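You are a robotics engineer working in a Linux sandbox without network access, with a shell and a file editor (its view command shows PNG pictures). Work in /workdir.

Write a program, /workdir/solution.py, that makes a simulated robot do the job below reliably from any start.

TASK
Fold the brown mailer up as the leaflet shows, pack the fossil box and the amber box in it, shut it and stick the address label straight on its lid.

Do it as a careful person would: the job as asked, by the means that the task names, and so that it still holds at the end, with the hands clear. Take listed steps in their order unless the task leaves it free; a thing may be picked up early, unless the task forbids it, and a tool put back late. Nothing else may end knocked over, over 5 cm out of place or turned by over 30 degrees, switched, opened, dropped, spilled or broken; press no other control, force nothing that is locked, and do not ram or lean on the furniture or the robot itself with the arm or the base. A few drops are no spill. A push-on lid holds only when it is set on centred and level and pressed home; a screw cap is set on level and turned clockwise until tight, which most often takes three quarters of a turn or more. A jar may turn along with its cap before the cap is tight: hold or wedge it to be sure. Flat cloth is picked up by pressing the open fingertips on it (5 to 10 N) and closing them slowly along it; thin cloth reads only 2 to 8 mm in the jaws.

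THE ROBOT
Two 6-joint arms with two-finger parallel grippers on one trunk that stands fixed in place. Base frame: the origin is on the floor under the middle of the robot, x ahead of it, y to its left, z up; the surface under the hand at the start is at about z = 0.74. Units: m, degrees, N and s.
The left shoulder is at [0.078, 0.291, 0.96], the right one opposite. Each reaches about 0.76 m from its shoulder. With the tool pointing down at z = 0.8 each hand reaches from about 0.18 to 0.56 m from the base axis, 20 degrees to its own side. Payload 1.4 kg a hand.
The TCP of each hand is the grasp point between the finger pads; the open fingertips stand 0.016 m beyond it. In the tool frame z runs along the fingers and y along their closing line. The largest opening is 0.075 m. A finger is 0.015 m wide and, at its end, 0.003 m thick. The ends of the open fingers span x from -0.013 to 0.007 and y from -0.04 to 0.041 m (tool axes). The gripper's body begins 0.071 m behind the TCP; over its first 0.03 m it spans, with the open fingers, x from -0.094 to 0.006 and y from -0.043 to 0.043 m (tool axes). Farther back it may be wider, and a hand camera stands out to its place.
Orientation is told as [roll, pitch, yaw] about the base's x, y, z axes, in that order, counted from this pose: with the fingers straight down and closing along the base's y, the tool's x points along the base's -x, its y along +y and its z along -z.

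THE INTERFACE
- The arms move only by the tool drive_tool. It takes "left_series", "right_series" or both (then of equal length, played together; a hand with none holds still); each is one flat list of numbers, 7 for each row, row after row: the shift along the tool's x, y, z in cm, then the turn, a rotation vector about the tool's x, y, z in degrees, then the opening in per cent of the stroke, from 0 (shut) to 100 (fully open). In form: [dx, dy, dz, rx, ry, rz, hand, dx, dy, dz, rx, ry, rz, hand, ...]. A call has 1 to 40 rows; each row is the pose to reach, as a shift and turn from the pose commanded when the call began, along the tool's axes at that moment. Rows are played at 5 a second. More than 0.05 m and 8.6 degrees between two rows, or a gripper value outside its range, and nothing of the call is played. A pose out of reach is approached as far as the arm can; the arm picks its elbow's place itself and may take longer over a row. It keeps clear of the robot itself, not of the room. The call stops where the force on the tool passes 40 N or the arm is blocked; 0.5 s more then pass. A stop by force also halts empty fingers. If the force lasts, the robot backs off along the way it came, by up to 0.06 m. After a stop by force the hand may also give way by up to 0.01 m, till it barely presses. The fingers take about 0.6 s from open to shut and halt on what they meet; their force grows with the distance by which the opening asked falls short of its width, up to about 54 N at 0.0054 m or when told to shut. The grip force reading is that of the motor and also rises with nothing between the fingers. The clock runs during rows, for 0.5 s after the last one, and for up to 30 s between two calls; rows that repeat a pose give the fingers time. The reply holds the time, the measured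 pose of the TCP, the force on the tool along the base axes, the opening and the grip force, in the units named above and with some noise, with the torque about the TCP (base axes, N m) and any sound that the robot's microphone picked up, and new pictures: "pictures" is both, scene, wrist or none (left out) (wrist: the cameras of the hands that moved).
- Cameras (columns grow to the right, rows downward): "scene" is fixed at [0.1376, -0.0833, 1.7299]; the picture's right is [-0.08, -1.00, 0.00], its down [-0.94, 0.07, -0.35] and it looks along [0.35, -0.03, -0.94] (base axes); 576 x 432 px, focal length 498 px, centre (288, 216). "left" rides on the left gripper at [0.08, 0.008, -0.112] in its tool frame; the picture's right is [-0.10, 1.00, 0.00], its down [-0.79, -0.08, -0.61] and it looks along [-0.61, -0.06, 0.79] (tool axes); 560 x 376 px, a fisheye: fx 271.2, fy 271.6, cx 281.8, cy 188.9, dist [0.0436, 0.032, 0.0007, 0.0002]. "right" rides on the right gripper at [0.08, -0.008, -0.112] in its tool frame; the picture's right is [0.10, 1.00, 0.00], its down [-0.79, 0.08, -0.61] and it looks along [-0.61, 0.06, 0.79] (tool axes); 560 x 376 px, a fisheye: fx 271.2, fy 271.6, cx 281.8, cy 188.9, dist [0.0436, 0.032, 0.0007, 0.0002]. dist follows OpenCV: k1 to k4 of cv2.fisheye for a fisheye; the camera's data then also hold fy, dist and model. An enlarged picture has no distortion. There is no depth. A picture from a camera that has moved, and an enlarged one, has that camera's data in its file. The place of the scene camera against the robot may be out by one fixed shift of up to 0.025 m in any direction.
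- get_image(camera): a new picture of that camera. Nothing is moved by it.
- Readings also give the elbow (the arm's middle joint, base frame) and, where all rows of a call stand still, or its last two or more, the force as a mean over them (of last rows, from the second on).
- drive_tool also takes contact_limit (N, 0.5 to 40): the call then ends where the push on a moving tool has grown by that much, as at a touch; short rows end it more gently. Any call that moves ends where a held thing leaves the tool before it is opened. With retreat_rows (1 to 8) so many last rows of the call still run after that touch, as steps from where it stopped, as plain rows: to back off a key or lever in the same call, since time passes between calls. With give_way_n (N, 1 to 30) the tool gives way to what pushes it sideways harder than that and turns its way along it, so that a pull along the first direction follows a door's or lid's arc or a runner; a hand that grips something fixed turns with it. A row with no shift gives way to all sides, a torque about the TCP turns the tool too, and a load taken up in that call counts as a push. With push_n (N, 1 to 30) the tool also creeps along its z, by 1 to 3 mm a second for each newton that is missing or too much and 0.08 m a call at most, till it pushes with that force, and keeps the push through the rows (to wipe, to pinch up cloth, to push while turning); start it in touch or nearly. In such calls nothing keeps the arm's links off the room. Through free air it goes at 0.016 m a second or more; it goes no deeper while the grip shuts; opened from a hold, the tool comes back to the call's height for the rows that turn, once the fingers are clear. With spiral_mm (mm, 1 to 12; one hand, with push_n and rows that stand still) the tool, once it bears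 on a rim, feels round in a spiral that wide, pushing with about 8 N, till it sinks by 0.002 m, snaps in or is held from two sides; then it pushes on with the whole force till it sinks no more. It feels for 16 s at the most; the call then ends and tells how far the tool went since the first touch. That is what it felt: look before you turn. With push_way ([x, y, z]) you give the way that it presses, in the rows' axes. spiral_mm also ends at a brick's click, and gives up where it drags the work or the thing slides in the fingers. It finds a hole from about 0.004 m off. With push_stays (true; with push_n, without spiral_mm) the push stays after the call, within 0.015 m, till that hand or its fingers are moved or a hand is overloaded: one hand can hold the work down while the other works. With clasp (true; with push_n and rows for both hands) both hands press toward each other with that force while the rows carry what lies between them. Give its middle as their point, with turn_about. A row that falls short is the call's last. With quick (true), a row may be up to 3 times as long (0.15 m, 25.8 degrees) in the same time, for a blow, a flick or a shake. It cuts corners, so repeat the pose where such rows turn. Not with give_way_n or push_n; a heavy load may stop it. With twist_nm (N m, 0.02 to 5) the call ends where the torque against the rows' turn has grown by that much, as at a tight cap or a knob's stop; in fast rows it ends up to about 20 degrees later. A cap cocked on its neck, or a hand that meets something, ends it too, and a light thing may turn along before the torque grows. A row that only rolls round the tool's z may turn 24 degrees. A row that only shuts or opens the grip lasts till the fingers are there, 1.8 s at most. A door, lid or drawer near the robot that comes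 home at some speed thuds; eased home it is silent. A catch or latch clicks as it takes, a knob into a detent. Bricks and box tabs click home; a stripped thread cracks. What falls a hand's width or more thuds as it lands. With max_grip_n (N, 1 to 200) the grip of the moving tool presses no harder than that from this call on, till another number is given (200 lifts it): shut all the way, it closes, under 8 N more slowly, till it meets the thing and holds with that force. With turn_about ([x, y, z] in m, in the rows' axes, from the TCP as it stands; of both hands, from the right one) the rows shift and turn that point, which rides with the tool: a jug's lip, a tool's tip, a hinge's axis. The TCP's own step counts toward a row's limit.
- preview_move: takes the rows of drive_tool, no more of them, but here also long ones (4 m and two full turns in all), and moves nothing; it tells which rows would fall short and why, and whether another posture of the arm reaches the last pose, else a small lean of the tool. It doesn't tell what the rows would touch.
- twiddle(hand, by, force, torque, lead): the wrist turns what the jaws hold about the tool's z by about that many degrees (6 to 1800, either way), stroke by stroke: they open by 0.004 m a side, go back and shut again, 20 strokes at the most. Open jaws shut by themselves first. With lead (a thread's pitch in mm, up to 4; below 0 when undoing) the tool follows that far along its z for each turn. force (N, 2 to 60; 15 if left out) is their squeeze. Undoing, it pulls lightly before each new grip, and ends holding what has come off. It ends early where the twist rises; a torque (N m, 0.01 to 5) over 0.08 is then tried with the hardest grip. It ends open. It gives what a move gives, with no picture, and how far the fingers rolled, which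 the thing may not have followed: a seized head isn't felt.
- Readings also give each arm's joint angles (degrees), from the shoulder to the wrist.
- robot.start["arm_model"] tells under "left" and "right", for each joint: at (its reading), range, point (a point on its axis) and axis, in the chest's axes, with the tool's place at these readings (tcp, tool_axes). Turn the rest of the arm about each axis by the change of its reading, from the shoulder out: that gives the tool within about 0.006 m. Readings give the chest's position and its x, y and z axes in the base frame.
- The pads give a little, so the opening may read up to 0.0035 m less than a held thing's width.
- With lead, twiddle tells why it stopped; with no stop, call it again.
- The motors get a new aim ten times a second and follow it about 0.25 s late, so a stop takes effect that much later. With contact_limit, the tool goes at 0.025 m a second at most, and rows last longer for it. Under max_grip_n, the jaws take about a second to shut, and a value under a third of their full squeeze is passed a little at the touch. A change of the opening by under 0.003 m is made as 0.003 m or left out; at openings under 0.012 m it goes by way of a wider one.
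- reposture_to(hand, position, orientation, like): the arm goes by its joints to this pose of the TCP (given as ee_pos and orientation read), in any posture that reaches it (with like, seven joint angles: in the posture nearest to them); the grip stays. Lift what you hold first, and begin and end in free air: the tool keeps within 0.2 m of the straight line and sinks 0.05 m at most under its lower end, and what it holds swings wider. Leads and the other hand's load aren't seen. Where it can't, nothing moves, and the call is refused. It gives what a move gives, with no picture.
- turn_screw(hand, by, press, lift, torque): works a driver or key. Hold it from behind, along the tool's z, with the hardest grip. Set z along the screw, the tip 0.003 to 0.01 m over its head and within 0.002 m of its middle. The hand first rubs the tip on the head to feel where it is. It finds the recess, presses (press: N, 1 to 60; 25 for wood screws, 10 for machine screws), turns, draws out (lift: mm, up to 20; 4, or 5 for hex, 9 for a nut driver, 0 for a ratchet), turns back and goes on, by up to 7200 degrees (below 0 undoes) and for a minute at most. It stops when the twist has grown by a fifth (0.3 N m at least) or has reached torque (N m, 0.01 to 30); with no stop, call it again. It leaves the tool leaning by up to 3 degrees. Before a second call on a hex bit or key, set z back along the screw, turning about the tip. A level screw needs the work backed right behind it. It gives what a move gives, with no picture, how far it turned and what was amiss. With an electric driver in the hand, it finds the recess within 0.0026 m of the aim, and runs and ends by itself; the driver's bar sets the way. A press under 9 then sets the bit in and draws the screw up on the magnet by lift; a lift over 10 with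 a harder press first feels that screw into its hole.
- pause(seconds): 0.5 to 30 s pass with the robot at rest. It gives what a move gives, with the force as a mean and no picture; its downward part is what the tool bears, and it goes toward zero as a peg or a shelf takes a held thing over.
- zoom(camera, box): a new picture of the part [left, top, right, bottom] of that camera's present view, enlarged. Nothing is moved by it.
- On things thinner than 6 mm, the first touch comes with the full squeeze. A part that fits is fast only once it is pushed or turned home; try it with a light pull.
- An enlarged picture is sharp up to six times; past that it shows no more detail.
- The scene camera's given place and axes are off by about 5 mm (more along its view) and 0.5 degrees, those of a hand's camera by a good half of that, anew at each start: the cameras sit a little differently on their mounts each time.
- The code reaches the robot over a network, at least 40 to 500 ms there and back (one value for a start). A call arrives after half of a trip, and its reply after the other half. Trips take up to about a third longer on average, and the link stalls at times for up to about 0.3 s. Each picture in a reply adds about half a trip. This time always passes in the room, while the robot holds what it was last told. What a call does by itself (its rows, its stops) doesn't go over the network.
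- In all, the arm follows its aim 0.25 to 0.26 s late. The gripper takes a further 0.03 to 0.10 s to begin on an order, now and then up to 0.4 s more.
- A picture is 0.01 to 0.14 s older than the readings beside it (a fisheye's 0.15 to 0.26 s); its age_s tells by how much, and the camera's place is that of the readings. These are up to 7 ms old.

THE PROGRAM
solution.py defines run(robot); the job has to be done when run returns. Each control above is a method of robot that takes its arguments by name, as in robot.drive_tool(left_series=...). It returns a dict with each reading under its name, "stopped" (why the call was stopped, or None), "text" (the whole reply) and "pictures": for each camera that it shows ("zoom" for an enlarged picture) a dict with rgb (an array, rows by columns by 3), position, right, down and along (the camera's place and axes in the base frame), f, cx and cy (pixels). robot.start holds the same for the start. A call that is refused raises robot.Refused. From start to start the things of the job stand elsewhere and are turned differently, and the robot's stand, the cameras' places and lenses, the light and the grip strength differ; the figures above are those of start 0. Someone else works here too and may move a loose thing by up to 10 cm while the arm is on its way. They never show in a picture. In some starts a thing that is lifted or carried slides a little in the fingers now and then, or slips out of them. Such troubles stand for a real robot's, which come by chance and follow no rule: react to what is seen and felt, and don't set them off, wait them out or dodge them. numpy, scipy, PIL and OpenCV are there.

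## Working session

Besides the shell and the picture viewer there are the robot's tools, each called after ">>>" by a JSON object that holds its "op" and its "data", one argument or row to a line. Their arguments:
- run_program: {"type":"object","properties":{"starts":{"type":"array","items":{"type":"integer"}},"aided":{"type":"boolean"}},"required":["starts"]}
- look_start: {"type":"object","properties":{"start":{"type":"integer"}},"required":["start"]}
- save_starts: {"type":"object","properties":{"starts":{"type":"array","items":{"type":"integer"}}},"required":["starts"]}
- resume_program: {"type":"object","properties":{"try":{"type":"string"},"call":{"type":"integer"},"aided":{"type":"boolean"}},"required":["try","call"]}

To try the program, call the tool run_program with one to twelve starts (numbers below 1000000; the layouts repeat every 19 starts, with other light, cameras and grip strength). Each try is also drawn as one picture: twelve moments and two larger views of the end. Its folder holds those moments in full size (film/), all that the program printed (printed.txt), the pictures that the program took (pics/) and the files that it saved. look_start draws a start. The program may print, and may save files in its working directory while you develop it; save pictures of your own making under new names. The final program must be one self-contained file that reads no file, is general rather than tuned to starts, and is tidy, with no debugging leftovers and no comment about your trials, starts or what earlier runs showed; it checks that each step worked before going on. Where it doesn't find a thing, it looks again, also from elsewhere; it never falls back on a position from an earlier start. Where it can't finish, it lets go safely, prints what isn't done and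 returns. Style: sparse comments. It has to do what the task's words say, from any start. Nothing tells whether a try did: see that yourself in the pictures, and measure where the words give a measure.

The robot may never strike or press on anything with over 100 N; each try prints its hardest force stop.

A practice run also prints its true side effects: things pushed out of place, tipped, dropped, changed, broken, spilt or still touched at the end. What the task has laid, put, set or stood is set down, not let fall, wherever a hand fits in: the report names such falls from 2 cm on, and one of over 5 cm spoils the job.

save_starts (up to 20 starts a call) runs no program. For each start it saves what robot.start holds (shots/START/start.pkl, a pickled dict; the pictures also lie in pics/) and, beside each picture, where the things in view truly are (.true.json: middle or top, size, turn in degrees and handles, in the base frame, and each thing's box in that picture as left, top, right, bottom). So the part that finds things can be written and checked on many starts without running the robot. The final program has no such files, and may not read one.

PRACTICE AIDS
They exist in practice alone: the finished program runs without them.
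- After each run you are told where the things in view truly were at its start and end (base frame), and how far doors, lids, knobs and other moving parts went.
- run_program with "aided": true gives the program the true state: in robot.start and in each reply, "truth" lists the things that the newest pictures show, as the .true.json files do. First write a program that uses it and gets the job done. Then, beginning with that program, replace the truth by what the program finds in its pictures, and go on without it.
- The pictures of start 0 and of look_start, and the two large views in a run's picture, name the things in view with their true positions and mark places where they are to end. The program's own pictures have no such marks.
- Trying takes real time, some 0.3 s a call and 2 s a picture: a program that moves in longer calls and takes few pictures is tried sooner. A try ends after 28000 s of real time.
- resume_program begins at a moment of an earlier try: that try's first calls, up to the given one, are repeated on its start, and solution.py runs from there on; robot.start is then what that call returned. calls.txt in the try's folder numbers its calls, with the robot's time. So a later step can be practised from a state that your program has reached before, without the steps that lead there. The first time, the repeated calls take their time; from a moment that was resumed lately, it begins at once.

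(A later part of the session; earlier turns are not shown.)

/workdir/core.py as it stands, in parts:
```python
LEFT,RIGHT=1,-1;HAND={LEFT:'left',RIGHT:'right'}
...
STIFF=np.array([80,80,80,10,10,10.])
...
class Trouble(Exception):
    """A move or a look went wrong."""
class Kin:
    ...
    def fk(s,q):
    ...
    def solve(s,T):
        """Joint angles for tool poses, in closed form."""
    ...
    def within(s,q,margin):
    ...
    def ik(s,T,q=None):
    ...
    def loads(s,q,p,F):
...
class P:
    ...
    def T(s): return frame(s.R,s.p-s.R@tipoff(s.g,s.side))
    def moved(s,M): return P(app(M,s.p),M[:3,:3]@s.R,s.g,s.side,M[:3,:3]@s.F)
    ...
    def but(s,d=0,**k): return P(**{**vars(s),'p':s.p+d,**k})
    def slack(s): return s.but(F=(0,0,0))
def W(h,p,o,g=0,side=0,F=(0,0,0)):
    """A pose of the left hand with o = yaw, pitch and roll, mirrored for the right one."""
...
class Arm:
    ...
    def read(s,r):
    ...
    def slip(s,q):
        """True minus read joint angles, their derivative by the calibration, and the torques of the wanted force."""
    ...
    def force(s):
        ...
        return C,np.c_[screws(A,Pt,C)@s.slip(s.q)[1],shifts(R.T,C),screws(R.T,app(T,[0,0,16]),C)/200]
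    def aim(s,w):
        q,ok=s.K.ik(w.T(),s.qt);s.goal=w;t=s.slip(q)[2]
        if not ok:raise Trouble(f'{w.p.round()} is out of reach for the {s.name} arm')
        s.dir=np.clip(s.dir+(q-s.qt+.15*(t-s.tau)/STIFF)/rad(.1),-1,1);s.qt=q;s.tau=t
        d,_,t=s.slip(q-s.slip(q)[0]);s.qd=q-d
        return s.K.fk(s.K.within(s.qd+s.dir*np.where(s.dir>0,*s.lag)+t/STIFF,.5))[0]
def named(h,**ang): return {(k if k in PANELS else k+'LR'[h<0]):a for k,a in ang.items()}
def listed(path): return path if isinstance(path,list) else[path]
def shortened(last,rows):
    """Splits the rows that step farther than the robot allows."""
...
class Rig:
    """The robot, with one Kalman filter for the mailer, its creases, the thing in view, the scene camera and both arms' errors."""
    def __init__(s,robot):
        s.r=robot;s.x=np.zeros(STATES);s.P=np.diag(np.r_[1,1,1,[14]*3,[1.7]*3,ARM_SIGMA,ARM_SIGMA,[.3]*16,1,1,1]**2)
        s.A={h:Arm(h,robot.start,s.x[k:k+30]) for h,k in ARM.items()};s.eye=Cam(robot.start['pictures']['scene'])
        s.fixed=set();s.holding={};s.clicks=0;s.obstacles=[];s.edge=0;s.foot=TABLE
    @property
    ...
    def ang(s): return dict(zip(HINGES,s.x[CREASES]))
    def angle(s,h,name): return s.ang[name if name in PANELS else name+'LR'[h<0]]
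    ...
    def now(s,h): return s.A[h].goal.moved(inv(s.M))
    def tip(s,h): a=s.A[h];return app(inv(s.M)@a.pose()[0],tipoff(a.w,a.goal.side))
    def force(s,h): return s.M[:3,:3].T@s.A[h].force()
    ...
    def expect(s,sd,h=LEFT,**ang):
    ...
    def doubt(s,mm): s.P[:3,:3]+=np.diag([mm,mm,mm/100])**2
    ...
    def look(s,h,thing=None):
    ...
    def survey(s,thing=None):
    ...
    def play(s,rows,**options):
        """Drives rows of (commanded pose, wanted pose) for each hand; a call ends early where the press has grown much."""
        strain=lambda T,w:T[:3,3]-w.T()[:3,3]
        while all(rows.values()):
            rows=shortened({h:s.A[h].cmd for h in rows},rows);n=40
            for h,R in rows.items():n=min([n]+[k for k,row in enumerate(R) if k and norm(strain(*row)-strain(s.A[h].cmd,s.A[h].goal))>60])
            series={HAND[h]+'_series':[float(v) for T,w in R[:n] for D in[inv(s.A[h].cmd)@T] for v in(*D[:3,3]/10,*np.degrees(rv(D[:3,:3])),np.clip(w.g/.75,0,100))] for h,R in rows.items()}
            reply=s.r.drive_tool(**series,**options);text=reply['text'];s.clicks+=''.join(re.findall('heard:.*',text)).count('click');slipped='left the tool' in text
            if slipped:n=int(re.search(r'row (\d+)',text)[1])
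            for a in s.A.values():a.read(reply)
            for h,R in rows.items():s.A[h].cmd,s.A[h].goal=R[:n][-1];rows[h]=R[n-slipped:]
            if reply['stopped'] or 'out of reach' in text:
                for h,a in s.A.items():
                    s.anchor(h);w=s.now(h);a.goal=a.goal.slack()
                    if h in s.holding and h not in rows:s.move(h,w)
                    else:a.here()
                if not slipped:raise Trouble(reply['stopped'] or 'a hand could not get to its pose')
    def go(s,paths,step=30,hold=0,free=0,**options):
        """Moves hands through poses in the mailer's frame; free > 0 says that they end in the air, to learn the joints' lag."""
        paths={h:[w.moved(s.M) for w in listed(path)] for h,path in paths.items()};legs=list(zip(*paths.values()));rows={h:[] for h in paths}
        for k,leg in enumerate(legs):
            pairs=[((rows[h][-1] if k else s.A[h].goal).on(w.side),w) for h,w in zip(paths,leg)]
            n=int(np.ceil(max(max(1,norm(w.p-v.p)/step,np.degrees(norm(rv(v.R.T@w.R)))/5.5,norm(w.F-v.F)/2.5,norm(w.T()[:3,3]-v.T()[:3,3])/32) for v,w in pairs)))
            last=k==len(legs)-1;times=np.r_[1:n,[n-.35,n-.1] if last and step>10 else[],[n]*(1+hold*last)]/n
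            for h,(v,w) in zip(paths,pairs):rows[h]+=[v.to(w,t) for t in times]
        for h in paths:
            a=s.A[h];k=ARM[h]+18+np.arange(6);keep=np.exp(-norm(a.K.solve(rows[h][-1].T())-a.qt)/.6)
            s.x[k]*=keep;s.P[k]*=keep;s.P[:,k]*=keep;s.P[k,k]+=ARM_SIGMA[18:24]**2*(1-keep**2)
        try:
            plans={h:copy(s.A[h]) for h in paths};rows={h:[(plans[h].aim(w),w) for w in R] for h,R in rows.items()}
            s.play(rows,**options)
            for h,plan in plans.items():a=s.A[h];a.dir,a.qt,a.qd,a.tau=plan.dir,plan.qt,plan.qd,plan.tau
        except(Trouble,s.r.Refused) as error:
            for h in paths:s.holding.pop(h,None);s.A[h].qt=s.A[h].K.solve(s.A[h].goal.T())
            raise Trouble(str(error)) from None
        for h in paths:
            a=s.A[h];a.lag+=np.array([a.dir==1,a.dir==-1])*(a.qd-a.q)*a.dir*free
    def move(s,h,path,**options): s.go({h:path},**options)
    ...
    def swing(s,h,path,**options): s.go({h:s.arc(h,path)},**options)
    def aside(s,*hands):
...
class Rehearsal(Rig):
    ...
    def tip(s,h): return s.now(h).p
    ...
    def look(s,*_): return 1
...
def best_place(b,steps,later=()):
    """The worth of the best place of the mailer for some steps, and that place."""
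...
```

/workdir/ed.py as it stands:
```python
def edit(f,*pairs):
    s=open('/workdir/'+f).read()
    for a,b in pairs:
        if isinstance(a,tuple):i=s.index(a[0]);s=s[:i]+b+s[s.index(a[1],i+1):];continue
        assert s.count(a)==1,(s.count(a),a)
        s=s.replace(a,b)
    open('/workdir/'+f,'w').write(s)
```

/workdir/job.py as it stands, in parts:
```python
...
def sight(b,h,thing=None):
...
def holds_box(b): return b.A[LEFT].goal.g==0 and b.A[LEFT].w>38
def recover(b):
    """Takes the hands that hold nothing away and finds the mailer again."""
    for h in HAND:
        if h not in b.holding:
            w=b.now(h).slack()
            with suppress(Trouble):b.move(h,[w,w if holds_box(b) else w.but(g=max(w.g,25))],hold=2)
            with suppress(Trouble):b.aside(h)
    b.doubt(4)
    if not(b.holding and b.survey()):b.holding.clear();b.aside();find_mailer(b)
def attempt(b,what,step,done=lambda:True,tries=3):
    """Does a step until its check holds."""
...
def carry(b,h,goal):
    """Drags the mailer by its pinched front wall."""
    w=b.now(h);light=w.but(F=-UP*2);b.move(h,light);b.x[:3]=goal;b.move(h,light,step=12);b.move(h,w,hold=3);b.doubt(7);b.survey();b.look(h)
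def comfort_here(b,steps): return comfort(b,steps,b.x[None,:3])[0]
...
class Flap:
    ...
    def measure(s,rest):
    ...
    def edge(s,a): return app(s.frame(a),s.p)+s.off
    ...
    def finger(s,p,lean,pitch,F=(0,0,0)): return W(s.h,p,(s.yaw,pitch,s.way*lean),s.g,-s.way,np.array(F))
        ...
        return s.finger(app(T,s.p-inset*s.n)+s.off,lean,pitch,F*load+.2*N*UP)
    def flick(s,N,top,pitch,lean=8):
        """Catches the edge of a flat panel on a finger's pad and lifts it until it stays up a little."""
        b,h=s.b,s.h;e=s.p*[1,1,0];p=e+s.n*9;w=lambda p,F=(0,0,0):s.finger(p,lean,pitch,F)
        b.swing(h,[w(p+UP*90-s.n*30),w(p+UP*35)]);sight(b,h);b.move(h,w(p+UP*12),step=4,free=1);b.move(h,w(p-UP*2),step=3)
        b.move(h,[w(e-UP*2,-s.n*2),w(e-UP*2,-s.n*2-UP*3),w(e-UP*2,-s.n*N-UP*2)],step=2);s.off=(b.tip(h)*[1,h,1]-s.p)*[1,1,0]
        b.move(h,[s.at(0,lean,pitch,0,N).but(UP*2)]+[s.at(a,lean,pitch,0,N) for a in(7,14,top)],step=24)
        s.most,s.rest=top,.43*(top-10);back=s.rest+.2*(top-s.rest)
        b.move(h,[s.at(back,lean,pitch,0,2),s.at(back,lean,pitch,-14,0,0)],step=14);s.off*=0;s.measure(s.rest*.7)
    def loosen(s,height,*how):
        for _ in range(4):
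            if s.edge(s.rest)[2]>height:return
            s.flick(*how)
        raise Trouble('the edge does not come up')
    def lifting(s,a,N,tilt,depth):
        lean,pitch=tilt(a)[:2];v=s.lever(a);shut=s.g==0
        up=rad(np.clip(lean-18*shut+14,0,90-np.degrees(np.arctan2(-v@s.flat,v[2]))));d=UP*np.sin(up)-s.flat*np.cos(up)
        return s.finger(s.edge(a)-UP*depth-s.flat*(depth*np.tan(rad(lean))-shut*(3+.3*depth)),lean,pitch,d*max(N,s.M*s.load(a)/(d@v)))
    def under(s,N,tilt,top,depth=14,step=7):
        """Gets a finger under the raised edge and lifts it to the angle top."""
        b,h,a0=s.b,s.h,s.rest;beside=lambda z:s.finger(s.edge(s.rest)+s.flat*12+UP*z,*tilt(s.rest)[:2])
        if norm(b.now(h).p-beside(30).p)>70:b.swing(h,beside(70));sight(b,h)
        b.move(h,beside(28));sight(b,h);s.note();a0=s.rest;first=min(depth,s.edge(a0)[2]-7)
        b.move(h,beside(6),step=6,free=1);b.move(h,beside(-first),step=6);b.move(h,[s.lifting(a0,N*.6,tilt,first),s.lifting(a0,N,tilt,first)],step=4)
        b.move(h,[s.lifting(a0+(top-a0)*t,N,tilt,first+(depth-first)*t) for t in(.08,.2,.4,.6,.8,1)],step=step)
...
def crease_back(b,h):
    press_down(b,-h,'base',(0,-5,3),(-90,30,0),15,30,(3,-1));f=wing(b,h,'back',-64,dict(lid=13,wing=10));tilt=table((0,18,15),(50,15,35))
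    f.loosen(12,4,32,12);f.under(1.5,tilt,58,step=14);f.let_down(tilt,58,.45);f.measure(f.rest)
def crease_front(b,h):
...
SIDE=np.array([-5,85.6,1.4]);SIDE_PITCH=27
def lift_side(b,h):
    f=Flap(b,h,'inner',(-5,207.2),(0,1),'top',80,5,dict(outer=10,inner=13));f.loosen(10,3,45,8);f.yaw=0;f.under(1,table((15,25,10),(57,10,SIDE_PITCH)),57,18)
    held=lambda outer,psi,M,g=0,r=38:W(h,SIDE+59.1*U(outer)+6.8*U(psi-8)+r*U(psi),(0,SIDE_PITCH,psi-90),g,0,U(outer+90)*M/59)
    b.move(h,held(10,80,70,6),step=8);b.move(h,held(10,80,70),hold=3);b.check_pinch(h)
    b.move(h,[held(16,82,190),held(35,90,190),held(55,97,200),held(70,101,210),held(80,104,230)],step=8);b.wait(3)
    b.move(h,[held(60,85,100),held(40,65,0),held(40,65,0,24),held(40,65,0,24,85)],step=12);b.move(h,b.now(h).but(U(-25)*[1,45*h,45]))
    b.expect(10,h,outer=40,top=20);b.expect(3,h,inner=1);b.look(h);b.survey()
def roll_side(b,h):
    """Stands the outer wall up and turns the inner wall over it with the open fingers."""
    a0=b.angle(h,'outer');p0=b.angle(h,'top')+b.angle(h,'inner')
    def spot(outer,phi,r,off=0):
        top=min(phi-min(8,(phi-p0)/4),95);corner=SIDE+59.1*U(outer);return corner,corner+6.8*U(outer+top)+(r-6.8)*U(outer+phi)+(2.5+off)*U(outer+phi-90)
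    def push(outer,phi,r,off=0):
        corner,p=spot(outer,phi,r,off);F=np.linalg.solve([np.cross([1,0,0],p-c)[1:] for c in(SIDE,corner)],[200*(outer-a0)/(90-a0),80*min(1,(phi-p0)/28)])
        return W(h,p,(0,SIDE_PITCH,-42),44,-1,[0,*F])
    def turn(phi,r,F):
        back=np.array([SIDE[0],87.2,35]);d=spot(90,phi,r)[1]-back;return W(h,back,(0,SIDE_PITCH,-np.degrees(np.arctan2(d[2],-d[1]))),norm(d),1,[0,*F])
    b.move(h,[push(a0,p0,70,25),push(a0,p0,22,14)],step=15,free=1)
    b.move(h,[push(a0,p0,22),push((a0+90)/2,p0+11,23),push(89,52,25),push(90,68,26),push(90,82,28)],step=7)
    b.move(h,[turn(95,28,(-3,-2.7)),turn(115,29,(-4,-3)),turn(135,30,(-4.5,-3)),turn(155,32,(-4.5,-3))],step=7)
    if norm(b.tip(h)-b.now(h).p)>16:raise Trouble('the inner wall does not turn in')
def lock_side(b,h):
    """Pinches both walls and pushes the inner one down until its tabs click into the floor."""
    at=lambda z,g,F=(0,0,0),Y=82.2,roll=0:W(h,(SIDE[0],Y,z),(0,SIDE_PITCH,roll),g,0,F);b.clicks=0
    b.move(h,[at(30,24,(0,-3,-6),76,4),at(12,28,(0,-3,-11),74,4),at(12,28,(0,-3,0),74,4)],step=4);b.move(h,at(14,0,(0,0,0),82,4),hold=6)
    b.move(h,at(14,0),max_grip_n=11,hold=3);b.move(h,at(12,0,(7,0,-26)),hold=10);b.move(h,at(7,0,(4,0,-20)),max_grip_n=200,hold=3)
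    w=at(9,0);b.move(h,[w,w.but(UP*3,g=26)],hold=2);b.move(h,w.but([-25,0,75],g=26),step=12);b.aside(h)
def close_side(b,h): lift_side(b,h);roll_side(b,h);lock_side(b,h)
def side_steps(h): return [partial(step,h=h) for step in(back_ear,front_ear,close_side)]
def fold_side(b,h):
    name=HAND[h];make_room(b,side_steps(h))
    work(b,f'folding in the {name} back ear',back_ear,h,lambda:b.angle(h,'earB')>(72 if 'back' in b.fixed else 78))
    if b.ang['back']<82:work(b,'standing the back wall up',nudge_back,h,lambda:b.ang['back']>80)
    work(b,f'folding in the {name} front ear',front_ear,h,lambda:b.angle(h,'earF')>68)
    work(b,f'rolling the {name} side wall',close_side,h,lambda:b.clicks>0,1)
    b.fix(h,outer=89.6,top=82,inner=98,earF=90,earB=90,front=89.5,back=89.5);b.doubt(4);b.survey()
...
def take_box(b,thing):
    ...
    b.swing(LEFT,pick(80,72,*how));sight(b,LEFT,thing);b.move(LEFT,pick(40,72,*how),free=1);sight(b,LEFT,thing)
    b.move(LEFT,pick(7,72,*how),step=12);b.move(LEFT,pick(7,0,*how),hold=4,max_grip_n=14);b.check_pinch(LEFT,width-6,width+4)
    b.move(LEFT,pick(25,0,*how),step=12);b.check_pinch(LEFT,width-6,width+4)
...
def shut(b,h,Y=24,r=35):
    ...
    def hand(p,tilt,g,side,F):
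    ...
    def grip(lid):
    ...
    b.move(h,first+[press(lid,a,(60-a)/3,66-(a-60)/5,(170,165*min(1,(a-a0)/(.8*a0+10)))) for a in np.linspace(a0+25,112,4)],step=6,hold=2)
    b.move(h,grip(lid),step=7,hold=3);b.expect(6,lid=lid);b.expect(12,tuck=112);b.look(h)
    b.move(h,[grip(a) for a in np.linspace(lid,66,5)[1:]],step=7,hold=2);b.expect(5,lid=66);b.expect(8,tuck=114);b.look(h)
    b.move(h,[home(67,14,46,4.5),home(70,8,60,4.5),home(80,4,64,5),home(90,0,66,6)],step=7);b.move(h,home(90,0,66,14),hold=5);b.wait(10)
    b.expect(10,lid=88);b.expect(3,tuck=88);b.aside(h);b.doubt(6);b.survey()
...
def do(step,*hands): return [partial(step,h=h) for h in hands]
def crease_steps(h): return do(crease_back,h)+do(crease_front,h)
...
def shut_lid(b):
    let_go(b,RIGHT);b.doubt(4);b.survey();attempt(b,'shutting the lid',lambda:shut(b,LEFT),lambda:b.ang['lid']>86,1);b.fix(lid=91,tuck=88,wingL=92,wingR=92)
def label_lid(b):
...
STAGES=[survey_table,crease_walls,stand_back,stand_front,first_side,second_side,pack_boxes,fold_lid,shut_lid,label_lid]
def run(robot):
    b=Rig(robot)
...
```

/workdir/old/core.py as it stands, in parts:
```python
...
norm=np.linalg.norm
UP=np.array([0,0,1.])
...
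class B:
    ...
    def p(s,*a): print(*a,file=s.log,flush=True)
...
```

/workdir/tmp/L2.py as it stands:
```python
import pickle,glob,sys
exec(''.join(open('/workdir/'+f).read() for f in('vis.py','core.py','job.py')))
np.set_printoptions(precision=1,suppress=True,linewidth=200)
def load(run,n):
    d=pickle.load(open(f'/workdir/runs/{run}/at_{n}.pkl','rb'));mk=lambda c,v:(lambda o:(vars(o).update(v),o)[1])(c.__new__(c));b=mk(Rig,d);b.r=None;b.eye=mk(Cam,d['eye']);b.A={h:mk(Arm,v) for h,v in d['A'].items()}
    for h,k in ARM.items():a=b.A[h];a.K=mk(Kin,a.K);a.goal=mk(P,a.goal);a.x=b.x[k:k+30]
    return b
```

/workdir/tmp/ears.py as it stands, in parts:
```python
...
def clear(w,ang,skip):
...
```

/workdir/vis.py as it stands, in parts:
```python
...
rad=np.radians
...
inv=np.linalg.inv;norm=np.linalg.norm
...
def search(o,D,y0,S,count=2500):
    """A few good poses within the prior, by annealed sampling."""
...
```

```bash
cd /workdir && python3 - <<'E'
import re,glob
for f in sorted(glob.glob('runs/082_*/log.txt')):
    L=[re.sub(r' +',' ',l).replace('. ',' ').replace('.]',']') for l in open(f)]
    idx=[i for i,l in enumerate(L) if 'flick<' in l]
    for k in range(0,len(idx)-5,6):
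        g=lambda j:re.search(r'err (\[.*?\]) F (\[.*?\])',L[idx[k+j]]).groups()
        side='216' in L[idx[k]]
        after=L[idx[k+5]+1]
        print(f[14:-8],'side' if side else'wing','land',g(2)[1],'edge',*g(3),'top',*g(4),re.findall(r'(?:top[LR]|back)=\S+' if not side else r'top[LR]=\S+',after))
E
```

```text
0 wing land [ 0.2 -0.2 -1.4] edge [ 2.4 -0.4 4.1] [-3.8 -1.6 -3.5] top [-29 -3.6 -5 ] [ 0 -0 1.7] ['back=4(4)']
0 wing land [ 0.1 -0.4 -1.3] edge [ 1.5 -0.6 3.7] [-3.7 -1.5 -3.4] top [-0.3 -0.1 -0.3] [-4.3 -1.7 0 ] ['back=10(9)']
0 side land [ 0.5 -0.6 -3.3] edge [0.3 0.9 4.4] [ 0.5 -3.6 -5.1] top [-2.1 -6.3 -0.5] [ 0.4 -1 -1 ] ['topL=4(6)']
0 side land [ 0.6 -0.5 -3.4] edge [0.6 0.3 4.5] [ 0.4 -3.5 -5.1] top [ 0.3 1.4 -1.5] [-0.2 -2.4 -1 ] ['topL=19(20)']
0 side land [ 0.3 0.4 -1.5] edge [ 1.7 -0.4 3 ] [ 0.1 3.2 -3.3] top [-0.4 -3.8 -0.8] [-0 2.9 -1.6] ['topR=16(17)']
1 wing land [ 0.3 -0.3 -1.6] edge [ 1.3 -2.4 4.4] [-3.6 -1.3 -3.5] top [-29.2 -3.8 -4.3] [-0.1 -0.1 1.3] ['back=4(3)']
1 wing land [ 0.2 -0.4 -1.4] edge [ 0.9 -1.4 4 ] [-3.6 -1.4 -3.5] top [-1 0.3 2 ] [-4.1 -1.9 -1 ] ['back=11(10)']
10 wing land [ 0.1 0.1 -0.4] edge [1 0 2.4] [-3.8 1.5 -2.7] top [-1.7 -0.1 1.5] [-4.1 1.9 -0.7] ['back=10(10)']
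14 wing land [ 0.3 0.1 -1.1] edge [ 1.7 -1.5 3.4] [-3.8 -1.4 -3.1] top [-27.8 -5.4 -3.2] [-0.4 -0.1 0.9] ['back=4(3)']
14 wing land [ 0.3 -0.4 -1.2] edge [0.9 0.4 3.5] [-3.7 -1.7 -3.3] top [-1.7 0.2 1.3] [-4.1 -1.9 -0.7] ['back=11(10)']
14 side land [ 0.7 -0.4 -2.6] edge [-3.2 3.9 2.8] [ 0.7 -3.9 -4.7] top [-3.5 -5.4 -1.8] [ 0.4 -1 -0.5] ['topL=5(6)']
14 side land [ 0.4 -0.4 -2.7] edge [-1.9 0.5 3.3] [ 0.6 -3.4 -4.6] top [ 0.1 1.9 -1.6] [-0.2 -2.5 -1 ] ['topL=19(19)']
14 side land [ 0.5 0.2 -2.4] edge [ 1.9 -0.4 4.7] [ 0.3 3.3 -4.3] top [ 0.4 -3.7 -0.9] [-0.1 2.9 -1.5] ['topR=15(19)']
16 wing land [ 0.1 -0.2 -1.2] edge [2.9 0.2 4.6] [-3.9 -1.7 -3.4] top [-0.7 0.5 2.7] [-4.2 -2 -1.1] ['back=10(10)']
16 side land [ 0.5 -0.5 -3.2] edge [-1.3 4.2 3.9] [ 0.4 -4.2 -5.4] top [-0.3 2.1 -3.5] [-0.3 -2.3 -0.1] ['topL=11(12)']
16 side land [ 0.3 -0 -1.3] edge [ 0.6 -0.1 2.6] [ 0.2 3.1 -3.3] top [-0.4 -0 1.2] [ 0.2 2.3 -2.4] ['topR=20(20)']
17 wing land [ 0.3 0.4 -1.5] edge [1.8 1.3 4.2] [-3.8 1.5 -3.5] top [-24.9 5.9 -0.7] [-0.6 0.2 0.1] []
17 wing land [ 0.1 0.3 -1.4] edge [1.6 1.2 4 ] [-3.7 1.5 -3.4] top [ 0.6 -0.2 0.9] [-4.4 1.8 -0.5] ['back=10(9)']
17 side land [ 0.4 -0.2 -2.6] edge [0.2 8.8 3.3] [ 0.4 -4.9 -4.6] top [-1 -9.5 -1.6] [-0 -0.2 -0.2] []
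17 side land [ 0.5 -0 -2.7] edge [-0 7.9 3.9] [ 0.5 -4.7 -5.1] top [-2 -7.6 -3.2] [-0.1 -0.6 0.5] []
17 side land [ 0.6 -0.1 -2.7] edge [-1.4 1.7 3.6] [ 0.6 -3.6 -4.8] top [-0.8 3.5 -1.5] [-0.1 -3 -1.1] ['topL=15(15)']
3 wing land [ 0.3 -0.3 -1.2] edge [ 1.1 -1.7 3.5] [-3.7 -1.3 -3.1] top [-31.1 -4.5 -3.4] [ 0.1 -0.1 0.8] ['back=3(3)']
3 wing land [ 0.2 -0.5 -1 ] edge [ 0.9 -0.6 3 ] [-3.7 -1.4 -3 ] top [-1.8 0.2 1.9] [-4 -1.9 -1 ] ['back=12(11)']
3 side land [ 0.4 -0.4 -2.8] edge [-1.8 0.5 3.5] [ 0.6 -3.5 -4.9] top [-0.5 -9 -1.4] [ 0.1 -0.5 0.1] ['topL=11(6)']
4 wing land [ 0.1 -0.3 -1.2] edge [1.3 0.8 3.7] [-3.7 -1.8 -3.7] top [-25.4 -2 -1.8] [-0.5 -0.4 0.4] []
4 wing land [ 0.4 -0.4 -1.7] edge [1.5 0.5 4 ] [-3.7 -1.7 -3.8] top [-24.2 -4.7 0.1] [-0.5 -0.2 -0.2] []
4 wing land [ 0.2 -0.2 -1.4] edge [ 2.3 -1.4 4.1] [-3.8 -1.5 -3.6] top [-24.5 -2.7 -1 ] [-0.6 -0.4 0.1] ['back=4(3)']
4 wing land [ 0.4 -0.4 -1.9] edge [1 1.1 4.5] [-3.6 -1.9 -4.1] top [-1.3 1 1.3] [-4.1 -1.9 -0.8] ['back=11(10)']
6 wing land [ 0.3 -0.2 -1.3] edge [3.3 1.4 3.5] [-3.9 -1.7 -3.4] top [-32.4 -0.8 -4.2] [-0.2 -0.5 1.3] ['back=4(3)']
6 wing land [ 0.1 -0.2 -1.2] edge [1.1 0.6 3.4] [-3.6 -1.5 -3.5] top [-0.6 0.4 0.3] [-4.2 -1.8 -0.4] ['back=10(10)']
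9 wing land [ 0.2 -0.3 -1 ] edge [ 1.1 -1.5 3.2] [-3.7 -1.3 -3 ] top [-30.5 -4.5 -2.5] [-0.1 -0.1 0.5] []
9 wing land [ 0.4 -0.1 -1.1] edge [ 0.6 -1.3 2.9] [-3.7 -1.3 -3 ] top [-28.8 -3.1 -0.5] [-0.3 -0.5 -0.3] ['back=3(1)']
9 wing land [ 0.7 -0.4 -1.5] edge [-0.4 1.2 3 ] [-3.5 -1.7 -3.3] top [-2.1 -0.1 0.5] [-4.1 -1.7 -0.4] ['back=10(9)']
9 side land [ 0.5 0.2 -1.7] edge [-2.2 -1 4.1] [ 0.7 3.4 -4 ] top [-1.5 -5 -5 ] [-0.2 2.9 -0.3] ['topR=17(16)']
9 side land [ 0.5 -0.2 -2.6] edge [0.2 0.5 4.3] [ 0.5 -3.2 -4.9] top [-1.3 -4.2 -1.8] [-0 -1.3 -0.6] []
9 side land [ 0.7 -0 -2.6] edge [-2.6 0.3 3.8] [ 0.8 -3.2 -4.9] top [-2.2 -5.2 -2.8] [-0 -1.1 -0.1] []
9 side land [ 0.4 -0.2 -2.3] edge [0.1 7.8 3.7] [ 0.5 -4.6 -4.6] top [-4.1 -8 -4.1] [ 0.1 -0.4 0.7] ['topL=6(3)']
```

```bash
cd /workdir && grep -h "heard" runs/082_*/log.txt | sed 's/.*heard/heard/' | cut -c1-60 | sort | uniq -c; grep -h -E "lock_side<close_side|carry<" runs/082_start{0,14,16,9}/log.txt | sed -E 's/  */ /g;s/\. / /g;s/\.\]/]/g' | grep -E "82 12\] err .* -[12][0-9]\.|carry" | cut -c1-120; python3 - <<'E'
exec(open('/workdir/tmp/L2.py').read())
b=load('082_start0',11)
for h,pl in((LEFT,(402,40,-2)),(LEFT,(429,-21,8)),(RIGHT,(402,137,12)),(RIGHT,(429,-21,8)),(LEFT,(460,0,-20))):
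  for w in(W(h,(-5,82,12),(0,27,0),0,0,(7,0,-26)),W(h,(-54,58,3),(-90,30,0),0,0,(0,0,-20)),W(h,(-15,186,3),(0,0,0),0,0,(0,0,-22))):
    b.x[:3]=pl[0],pl[1],rad(pl[2]);w=w.moved(b.M);K=b.A[h].K;q=K.solve(w.T());g,t=K.loads(q,w.p,w.F);T=K.fk(q+t/STIFF)[0]
    print(norm(T[:3,3]-w.T()[:3,3]).round(),end=' ')
  print(h,pl)
E
```

```text
      7 heard: click, click']
 276 carry<settle l [-56 48 36] err [ 0.3 1 -1 ] F [-0.1 -0 -1.6] w 2.6
 277 carry<settle l [-56 48 36] err [-0.9 -1.3 -1.9] F [-0.2 1.1 -0.1] w 2.6
 279 carry<settle l [-56 48 36] err [-1.7 -0.3 -2.2] F [ -0.1 0.8 -13.3] w 2.6
 341 lock_side<close_side r [ -5 -82 12] err [ 6.8 4.6 -2.7] F [ 4.4 -1.2 -22.3] w 9.0
 349 carry<settle l [-57 48 36] err [ 2.1 1.7 -1.9] F [-0.6 0.1 -0.7] w 2.2
 350 carry<settle l [-57 48 36] err [ 0.9 0.7 -2.3] F [-0.4 0.3 -0.5] w 2.2
 351 carry<settle l [-57 48 36] err [ 1.6 0.9 -2.3] F [ -0.5 0.3 -13.5] w 2.2
 444 carry<settle r [-57 -46 36] err [2.3 3.1 2.1] F [-0.2 -0.5 -1.9] w 2.6
 445 carry<settle r [-57 -46 36] err [-3.7 2.5 2.2] F [ 0.7 -0.2 -3 ] w 2.6
 447 carry<settle r [-57 -46 36] err [-2.8 2.7 2.9] F [ 0.6 -0.2 -16.2] w 2.6
 260 carry<settle l [-54 48 36] err [ 0 0.5 -1.6] F [-0.2 0.4 -1 ] w 2.4
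 261 carry<settle l [-54 48 36] err [-0.4 0 -1.1] F [-0.2 0.6 -0.8] w 2.4
 263 carry<settle l [-54 48 36] err [-1.1 0.7 -1.7] F [ -0.1 0.6 -13.6] w 2.4
 319 lock_side<close_side r [ -5 -82 12] err [11 2 -1] F [ 3.5 -0.7 -21.8] w 9.2
 327 carry<settle l [-56 47 36] err [ 1.9 2.3 -1.7] F [-0.6 -0 -0.9] w 2.4
 328 carry<settle l [-56 47 36] err [-6.6 2.1 -2.5] F [ 0.6 -0.3 -1.6] w 2.4
 329 carry<settle l [-56 47 36] err [-5.7 2.1 -2.5] F [ 0.5 -0.3 -14.5] w 2.4
 419 carry<settle r [-55 -45 36] err [1.4 2.9 1.6] F [-0.2 -0.5 -1.8] w 2.5
 420 carry<settle r [-55 -45 36] err [-5.7 1.5 1.2] F [ 0.9 -0 -2.8] w 2.5
 422 carry<settle r [-55 -45 36] err [-4.4 1.7 2.9] F [ 0.8 0 -16.4] w 2.5
 244 carry<settle l [-55 47 36] err [ 1.1 -1.7 0.4] F [-0.2 0.5 -1.5] w 2.5
 245 carry<settle l [-55 47 36] err [-0.5 -2.3 0.3] F [ 0 0.7 -1.5] w 2.5
 247 carry<settle l [-55 47 36] err [ 0.2 -1 1.6] F [ 0.2 -0.2 -15.8] w 2.5
 313 lock_side<close_side r [ -5 -82 12] err [ 5.6 4.6 -2.6] F [ 4.6 -1.2 -22.2] w 9.4
 321 carry<settle l [-59 45 36] err [ 4.9 -0.1 -1 ] F [-1 0.6 -0.4] w 2.5
 322 carry<settle l [-59 45 36] err [-0.5 -2.3 -0.4] F [-0.1 0.7 -1.3] w 2.5
 324 carry<settle l [-59 45 36] err [ 0.7 -1.6 0.8] F [ -0 0.3 -15 ] w 2.5
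 415 carry<settle r [-56 -47 36] err [ 1.7 1 -0.4] F [-0.4 -0.5 -1.2] w 2.5
 416 carry<settle r [-56 -47 36] err [-3.2 -0.4 -0.9] F [ 0.4 0.1 -2 ] w 2.5
 417 carry<settle r [-56 -47 36] err [-1.8 -0.6 0.2] F [ 0.3 0.2 -15.3] w 2.5
 211 carry<settle l [-60 55 3] err [ 6.2 -0.8 5.6] F [-0 -0.4 -4.8] w 2.9
 212 carry<settle l [-60 55 3] err [14.9 -6.6 6 ] F [-1.4 0.5 -2.6] w 2.9
 214 carry<settle l [-60 55 3] err [12.6 -5.5 3.2] F [ -1.7 1.4 -17.9] w 2.9
 283 lock_side<close_side r [ -5 -82 12] err [-1.7 2.8 -3.7] F [ 6.6 -0.7 -24.4] w 9.0
 303 carry<settle r [-52 -49 36] err [ 0.1 -0.9 -2.5] F [-0.3 -0.2 -1.1] w 2.2
 304 carry<settle r [-52 -49 36] err [-4.2 -1.6 -3.2] F [ 0.3 -0.1 -1.4] w 2.2
 306 carry<settle r [-52 -49 36] err [-4 -0.3 -2.6] F [ 0.3 -0.3 -14.4] w 2.2
65.0 71.0 41.0 1 (402, 40, -2)
80.0 94.0 45.0 1 (429, -21, 8)
103.0 102.0 67.0 -1 (402, 137, 12)
76.0 73.0 52.0 -1 (429, -21, 8)
92.0 74.0 72.0 1 (460, 0, -20)
```

```bash
cd /workdir && python3 - <<'E'
from ed import edit
edit('core.py',
(("    def aim(s,w):","def named("),'''    def aim(s,w):
        """The pose to command, and what it gives: the wanted pose, with no more force than the arm can strain for."""
        q,ok=s.K.ik(w.T(),s.qt);s.goal=w;t=s.slip(q)[2];strain=norm(s.K.fk(q+t/STIFF)[0][:3,3]-w.T()[:3,3])
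        if not ok:raise Trouble(f'{w.p.round()} is out of reach for the {s.name} arm')
        if strain>115:return s.aim(w.but(F=w.F*112/strain))
        s.dir=np.clip(s.dir+(q-s.qt+.15*(t-s.tau)/STIFF)/rad(.1),-1,1);s.qt=q;s.tau=t
        d,_,t=s.slip(q-s.slip(q)[0]);s.qd=q-d
        return s.K.fk(s.K.within(s.qd+s.dir*np.where(s.dir>0,*s.lag)+t/STIFF,.5))[0],w
'''),
("[(plans[h].aim(w),w) for w in R]","[plans[h].aim(w) for w in R]"),
(('        """Drives rows of',"            series="),'''        """Drives rows of (commanded pose, wanted pose) for each hand."""
        while all(rows.values()):
            rows=shortened({h:s.A[h].cmd for h in rows},rows);n=40
'''),
("s.obstacles=[];","s.obstacles=[];s.put_back=None;"))
edit('job.py',
(("    def flick(s","    def lifting("),'''    def flick(s,N,top,pitch,lean=8):
        """Catches the edge of a flat panel on a finger's pad and lifts it; tells whether it stayed on the pad."""
        b,h=s.b,s.h;e=s.p*[1,1,0];p=e+s.n*9;w=lambda p,F=(0,0,0):s.finger(p,lean,pitch,F)
        b.swing(h,[w(p+UP*90-s.n*30),w(p+UP*35)]);sight(b,h);b.move(h,w(p+UP*12),step=4,free=1);b.move(h,w(p-UP),step=3);e=e+UP*b.tip(h)[2]
        b.move(h,[w(e+s.n*9,-UP),w(e,-s.n*2-UP)],step=2,hold=1);b.move(h,[w(e,-s.n*2-UP*4.5),w(e,-s.n*N-UP*4)],step=2);s.off=(b.tip(h)*[1,h,1]-s.p)*[1,1,0]
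        b.move(h,[s.at(0,lean,pitch,0,N).but(UP*2)]+[s.at(a,lean,pitch,0,N) for a in(7,14,top)],step=24);held=b.force(h)*[1,h,1]@s.n<-1.8
        s.most,s.rest=top,.43*(top-10);back=s.rest+.2*(top-s.rest)
        b.move(h,[s.at(back,lean,pitch,0,2),s.at(back,lean,pitch,-14,0,0)],step=14);s.off*=0;s.measure(s.rest if held else 3);return held
    def loosen(s,*how):
        if not any(s.edge(s.rest)[2]>18 or s.flick(*how) and s.edge(s.rest)[2]>11 for _ in range(6)):raise Trouble('the edge does not come up')
'''),
("f.loosen(12,4,32,12)","f.loosen(4,32,12)"),("f.loosen(10,3,45,8)","f.loosen(3,45,8)"),
("b.move(h,w,hold=3);b.doubt(7);b.survey();b.look(h)","b.move(h,w,hold=3);b.doubt(7);b.survey();b.look(h);b.move(h,w.but(p=[*b.tip(h)[:2],w.p[2]]))"),
(("def lock_side(","def side_steps("),'''def astride(h,z,g,F=(0,0,0),X=SIDE[0],Y=82.2,roll=0): return W(h,(X,Y,z),(0,SIDE_PITCH,roll),g,0,F)
def turn_down(b,h):
    at=partial(astride,h,Y=74,roll=4);b.move(h,[at(30,24,(0,-3,-6),Y=76),at(12,28,(0,-3,-11)),at(12,28,(0,-3,0))],step=4)
def lock_side(b,h):
    """Pinches both walls and pushes the inner one down until its tabs click into the floor."""
    b.clicks=0
    for X,grip,push in((-5,11,26),(-5,16,29),(-18,13,29),(8,13,29)):
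        at=partial(astride,h,X=X);b.move(h,at(14,0,roll=4),hold=6,max_grip_n=200);b.move(h,at(14,0),max_grip_n=grip,hold=3)
        b.move(h,at(12,0,(7,0,-push)),hold=10);b.move(h,at(7,0,(4,0,-20)),max_grip_n=200,hold=3);b.move(h,[at(9,0),at(12,26)],hold=2)
        if b.clicks:break
    b.move(h,astride(h,84,26,X=-30),step=12);b.aside(h)
def close_side(b,h):
    if b.angle(h,'outer')<30:lift_side(b,h)
    if b.angle(h,'top')+b.angle(h,'inner')<150:roll_side(b,h);turn_down(b,h)
    else:b.swing(h,[astride(h,100,44,X=-30,Y=74),astride(h,14,44,Y=74)],step=12)
    lock_side(b,h)
'''),
("    b.move(h,[turn(95,28,","    b.expect(15,h,outer=60,top=55,inner=20);b.move(h,[turn(95,28,"),
("    b.clicks=0\n","    b.clicks=0;b.expect(12,h,outer=88,top=80,inner=95)\n"),
("lambda:b.clicks>0,1)","lambda:b.clicks>0)"),
("    b.move(h,grip(lid),step=7,hold=3);b.expect(6,lid=lid);b.expect(12,tuck=112);b.look(h)\n",
 "    b.move(h,grip(lid),step=7,hold=3)\n    if norm((b.tip(h)-b.now(h).p)[::2])>12:b.expect(15,tuck=50);raise Trouble('the tuck flap does not fold')\n"),
(",step=7,hold=2);b.expect(5,lid=66);b.expect(8,tuck=114);b.look(h)",",step=7)"),
("lambda:b.ang['lid']>86,1)","lambda:b.ang['lid']>86)"),
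("    b.move(LEFT,pick(7,72,*how),step=12);","    b.move(LEFT,pick(7,72,*how),step=12);b.put_back=b.A[LEFT].goal;"),
(("def run(robot)","\n    except("),'''def give_up(b):
    """Sets down a box that is still held, and takes both hands away."""
    b.holding.clear()
    if holds_box(b):
        with suppress(Trouble):w=b.put_back.moved(inv(b.M));b.swing(LEFT,[w.but(UP*60,g=0),w.but(UP*2,g=0),w],hold=3)
    for h in HAND:withdraw(b,h)
def run(robot):
    b=Rig(robot)
    try:
        for stage in STAGES:stage(b)'''),
("b.holding.clear()\n        with suppress(Trouble):recover(b)","give_up(b)"),
(("def recover(b)","    b.doubt(4)\n"),'''def withdraw(b,h):
    w=b.now(h).slack()
    with suppress(Trouble):b.move(h,[w,w if h==LEFT and holds_box(b) else w.but(g=max(w.g,25))],hold=2)
    with suppress(Trouble):b.aside(h)
def recover(b):
    """Takes the hands that hold nothing away and finds the mailer again."""
    for h in HAND:
        if h not in b.holding:withdraw(b,h)
'''))
E
python3 mk.py 'rest(b)'; python3 - <<'E'
exec(open('/workdir/tmp/L2.py').read())
b=load('082_start0',212)
print(comfort_here(b,side_steps(LEFT)),comfort_here(b,side_steps(RIGHT)))
b=load('082_start0',11);print(comfort_here(b,crease_steps(LEFT)),best_place(b,crease_steps(LEFT)))
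b=load('082_start0',459);print(comfort_here(b,do(shut,LEFT)))
E
```

```text
28.427490234375 3.12054443359375
-30.0 (np.float64(24.45143020727415), array([366. , -40. ,   0.5]))
36.0
```

>>> {"op": "run_program", "data": {
  "starts": [20,22,23,25,28,29,36,21,24,26,27,30],
  "aided": true
}}

```text
start 20: the program ran to its end; ended at 1036 s after 374 calls; force stops 0; side effects: none; picture: runs/089_start20/film.png
truly, at the start (base frame, m): brown mailer middle [0.402, 0.004, 0.741], turned -125.0 degrees; fossil box middle [0.434, 0.348, 0.753], turned 109.0 degrees; brown mailer inside top [0.405, 0.002, 0.743], turned -125.0 degrees; amber box middle [0.525, 0.379, 0.753], turned 109.0 degrees; address label middle [0.468, -0.306, 0.815], turned -56.0 degrees; brown mailer left front ear middle [0.396, 0.139, 0.741], turned to -0.0 degrees (shut 90.0, open 0.0); brown mailer front wall middle [0.334, 0.052, 0.741], turned to 0.0 degrees (shut 90.0, open 0.0); brown mailer left outer wall middle [0.469, 0.099, 0.741], turned to -0.0 degrees (shut 90.0, open 0.0); label feeder middle [0.506, -0.281, 0.777], turned -56.0 degrees; brown mailer left wall top middle [0.487, 0.126, 0.741], turned to 0.0 degrees (shut 90.0, open 0.0); brown mailer right front ear middle [0.274, -0.035, 0.741], turned to -0.0 degrees (shut 90.0, open 0.0); brown mailer left inner wall middle [0.506, 0.152, 0.741], turned to 0.0 degrees (shut 90.0, open 0.0); brown mailer right inner wall middle [0.298, -0.143, 0.741], turned to 0.0 degrees (shut 90.0, open 0.0); brown mailer right outer wall middle [0.336, -0.09, 0.741], turned to -0.0 degrees (shut 90.0, open 0.0); brown mailer left back ear middle [0.53, 0.044, 0.741], turned to 0.0 degrees (shut 90.0, open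 0.0); brown mailer back wall middle [0.47, -0.044, 0.741], turned to -0.0 degrees (shut 90.0, open 0.0)
truly, at the end (base frame, m): brown mailer middle [0.433, 0.012, 0.741], turned -89.0 degrees; fossil box middle [0.432, -0.013, 0.751], turned 176.0 degrees; brown mailer inside top [0.437, 0.012, 0.743], turned -89.0 degrees; amber box middle [0.525, 0.38, 0.753], turned 107.0 degrees; address label middle [0.468, -0.306, 0.815], turned -56.0 degrees; swap tray middle [0.479, 0.366, 0.746], turned 107.0 degrees
truly, parts that move: brown mailer left front ear turns from 90 (shut) to 0 (open) degrees: -0 at the start, -0 to 146.6 on the way, 89.5 at the end; brown mailer front wall turns from 90 (shut) to 0 (open) degrees: 0 at the start, 0 to 93.3 on the way, 89.8 at the end; brown mailer left outer wall turns from 90 (shut) to 0 (open) degrees: -0 at the start, -0.1 to 90.4 on the way, 89.6 at the end; brown mailer left wall top turns from 90 (shut) to 0 (open) degrees: 0 at the start, -0.2 to 99.1 on the way, 81 at the end; brown mailer right front ear turns from 90 (shut) to 0 (open) degrees: -0 at the start, -2.4 to 146.9 on the way, 89.5 at the end; brown mailer left inner wall turns from 90 (shut) to 0 (open) degrees: 0 at the start, -2.1 to 112.1 on the way, 98.2 at the end; brown mailer right inner wall turns from 90 (shut) to 0 (open) degrees: 0 at the start, -4.9 to 111.8 on the way, 98.2 at the end; brown mailer right outer wall turns from 90 (shut) to 0 (open) degrees: -0 at the start, -0 to 90.5 on the way, 89.6 at the end

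start 22: the program ran to its end; ended at 700 s after 252 calls; force stops 2, the hardest at 43 N; side effects: swap box front is still touched; picture: runs/089_start22/film.png
truly, at the start (base frame, m): brown mailer middle [0.395, -0.011, 0.741], turned -62.0 degrees; fossil box middle [0.474, 0.287, 0.753], turned 103.0 degrees; brown mailer inside top [0.399, -0.009, 0.743], turned -62.0 degrees; amber box middle [0.568, 0.308, 0.753], turned 103.0 degrees; address label middle [0.524, -0.32, 0.815], turned -125.0 degrees; brown mailer front wall middle [0.322, -0.05, 0.741], turned to 0.0 degrees (shut 90.0, open 0.0); brown mailer right front ear middle [0.372, -0.143, 0.741], turned to -0.0 degrees (shut 90.0, open 0.0); brown mailer left front ear middle [0.273, 0.044, 0.741], turned to -0.0 degrees (shut 90.0, open 0.0); brown mailer right outer wall middle [0.449, -0.113, 0.741], turned to -0.0 degrees (shut 90.0, open 0.0); brown mailer right wall top middle [0.464, -0.142, 0.741], turned to 0.0 degrees (shut 90.0, open 0.0); brown mailer left outer wall middle [0.341, 0.091, 0.741], turned to -0.0 degrees (shut 90.0, open 0.0); brown mailer right inner wall middle [0.48, -0.171, 0.741], turned to 0.0 degrees (shut 90.0, open 0.0); brown mailer left wall top middle [0.326, 0.12, 0.741], turned to 0.0 degrees (shut 90.0, open 0.0); brown mailer back wall middle [0.469, 0.028, 0.741], turned to -0.0 degrees (shut 90.0, open 0.0); brown mailer left inner wall middle [0.311, 0.149, 0.741], turned to 0.0 degrees (shut 90.0, open 0.0); brown mailer right back ear middle [0.517, -0.067, 0.741], turned to 0.0 degrees (shut 90.0, open 0.0)
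truly, at the end (base frame, m): brown mailer middle [0.4, -0.006, 0.741], turned -108.0 degrees; fossil box middle [0.474, 0.287, 0.753], turned 103.0 degrees; brown mailer inside top [0.403, -0.007, 0.743], turned -108.0 degrees; amber box middle [0.568, 0.308, 0.753], turned 103.0 degrees; address label middle [0.524, -0.32, 0.815], turned -125.0 degrees; brown mailer right front ear middle [0.315, -0.091, 0.77], turned to 0.1 degrees (shut 90.0, open 0.0); brown mailer front wall middle [0.348, 0.011, 0.771], turned to 88.7 degrees (shut 90.0, open 0.0); brown mailer right outer wall middle [0.364, -0.116, 0.742], turned to 0.7 degrees (shut 90.0, open 0.0); brown mailer right wall top middle [0.354, -0.147, 0.742], turned to 0.4 degrees (shut 90.0, open 0.0); brown mailer right back ear middle [0.424, -0.125, 0.769], turned to -9.8 degrees (shut 90.0, open 0.0); brown mailer back wall middle [0.453, -0.023, 0.771], turned to 86.6 degrees (shut 90.0, open 0.0); brown mailer right inner wall middle [0.345, -0.178, 0.743], turned to 0.1 degrees (shut 90.0, open 0.0); brown mailer left front ear middle [0.396, 0.085, 0.77], turned to 83.1 degrees (shut 90.0, open 0.0); brown mailer right lid wing middle [0.428, -0.116, 0.853], turned to 0.0 degrees (shut 90.0, open 0.0); brown mailer lid middle [0.457, -0.024, 0.853], turned to 0.6 degrees (shut 90.0, open 0.0); brown mailer left back ear middle [0.456, 0.065, 0.771], turned to 83.7 degrees (shut 90.0, open 0.0)
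truly, parts that move: brown mailer front wall turns from 90 (shut) to 0 (open) degrees: 0 at the start, 0 to 98.4 on the way, 88.7 at the end; brown mailer right front ear turns from 90 (shut) to 0 (open) degrees: -0 at the start, -0 to 0.1 on the way, 0.1 at the end; brown mailer left front ear turns from 90 (shut) to 0 (open) degrees: -0 at the start, -10.9 to 152.2 on the way, 83.1 at the end; brown mailer right outer wall turns from 90 (shut) to 0 (open) degrees: -0 at the start, -0 to 2.9 on the way, 0.7 at the end; brown mailer right wall top turns from 90 (shut) to 0 (open) degrees: 0 at the start, -0.1 to 0.4 on the way, 0.4 at the end; brown mailer left outer wall turns from 90 (shut) to 0 (open) degrees: -0 at the start, -0 to 90.4 on the way, 36.5 at the end; brown mailer right inner wall turns from 90 (shut) to 0 (open) degrees: 0 at the start, 0 to 0.1 on the way, 0.1 at the end; brown mailer left wall top turns from 90 (shut) to 0 (open) degrees: 0 at the start, 0 to 73.3 on the way, 50.1 at the end
rolling the left side wall: stopped in row 4 (left hand): the force on the tool passed its limit at 43 N (the readings are from after the stop); the commanded pose is now the measured one
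rolling the left side wall: stopped in row 2 (left hand): the force on the tool passed its limit at 40 N (the readings are from after the stop); the commanded pose is now the measured one

start 23: the program ran to its end; ended at 910 s after 345 calls; force stops 2, the hardest at 45 N; side effects: swap box front is still touched; picture: runs/089_start23/film.png
truly, at the start (base frame, m): brown mailer middle [0.25, 0.08, 0.741], turned -114.0 degrees; fossil box middle [0.328, 0.365, 0.753], turned 96.0 degrees; brown mailer inside top [0.254, 0.078, 0.743], turned -114.0 degrees; amber box middle [0.423, 0.376, 0.753], turned 96.0 degrees; address label middle [0.345, -0.302, 0.815], turned -98.0 degrees; brown mailer left inner wall middle [0.324, 0.244, 0.741], turned to 0.0 degrees (shut 90.0, open 0.0); brown mailer right back ear middle [0.281, -0.051, 0.741], turned to 0.0 degrees (shut 90.0, open 0.0); brown mailer left wall top middle [0.311, 0.215, 0.741], turned to 0.0 degrees (shut 90.0, open 0.0); brown mailer back wall middle [0.326, 0.045, 0.741], turned to -0.0 degrees (shut 90.0, open 0.0); brown mailer right outer wall middle [0.203, -0.026, 0.741], turned to -0.0 degrees (shut 90.0, open 0.0); brown mailer left outer wall middle [0.298, 0.185, 0.741], turned to -0.0 degrees (shut 90.0, open 0.0); brown mailer right wall top middle [0.189, -0.056, 0.741], turned to 0.0 degrees (shut 90.0, open 0.0); brown mailer right lid wing middle [0.362, -0.076, 0.741], turned to 0.0 degrees (shut 90.0, open 0.0); swap tray middle [0.375, 0.37, 0.746], turned 96.0 degrees; brown mailer left front ear middle [0.219, 0.21, 0.741], turned to -0.0 degrees (shut 90.0, open 0.0); brown mailer lid middle [0.401, 0.012, 0.741], turned to -0.0 degrees (shut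 90.0, open 0.0)
truly, at the end (base frame, m): brown mailer middle [0.45, 0.073, 0.742], turned -97.0 degrees; brown mailer inside top [0.454, 0.073, 0.743], turned -97.0 degrees; address label middle [0.345, -0.302, 0.815], turned -98.0 degrees; brown mailer left front ear middle [0.409, 0.185, 0.77], turned to 0.0 degrees (shut 90.0, open 0.0); brown mailer front wall middle [0.395, 0.08, 0.771], turned to 86.9 degrees (shut 90.0, open 0.0); brown mailer left outer wall middle [0.465, 0.188, 0.742], turned to 0.6 degrees (shut 90.0, open 0.0); brown mailer left wall top middle [0.469, 0.22, 0.742], turned to 0.4 degrees (shut 90.0, open 0.0); brown mailer left back ear middle [0.523, 0.171, 0.769], turned to -8.0 degrees (shut 90.0, open 0.0); brown mailer back wall middle [0.507, 0.066, 0.771], turned to 84.7 degrees (shut 90.0, open 0.0); brown mailer left inner wall middle [0.473, 0.252, 0.743], turned to 0.2 degrees (shut 90.0, open 0.0); brown mailer left lid wing middle [0.525, 0.16, 0.853], turned to 1.1 degrees (shut 90.0, open 0.0); brown mailer right front ear middle [0.408, -0.007, 0.771], turned to 84.7 degrees (shut 90.0, open 0.0); brown mailer lid middle [0.514, 0.065, 0.853], turned to 0.7 degrees (shut 90.0, open 0.0); brown mailer right back ear middle [0.473, -0.017, 0.772], turned to 79.7 degrees (shut 90.0, open 0.0); brown mailer right outer wall middle [0.437, -0.036, 0.759], turned to 35.6 degrees (shut 90.0, open 0.0); brown mailer right inner wall middle [0.436, -0.04, 0.804], turned to 40.5 degrees (shut 90.0, open 0.0)
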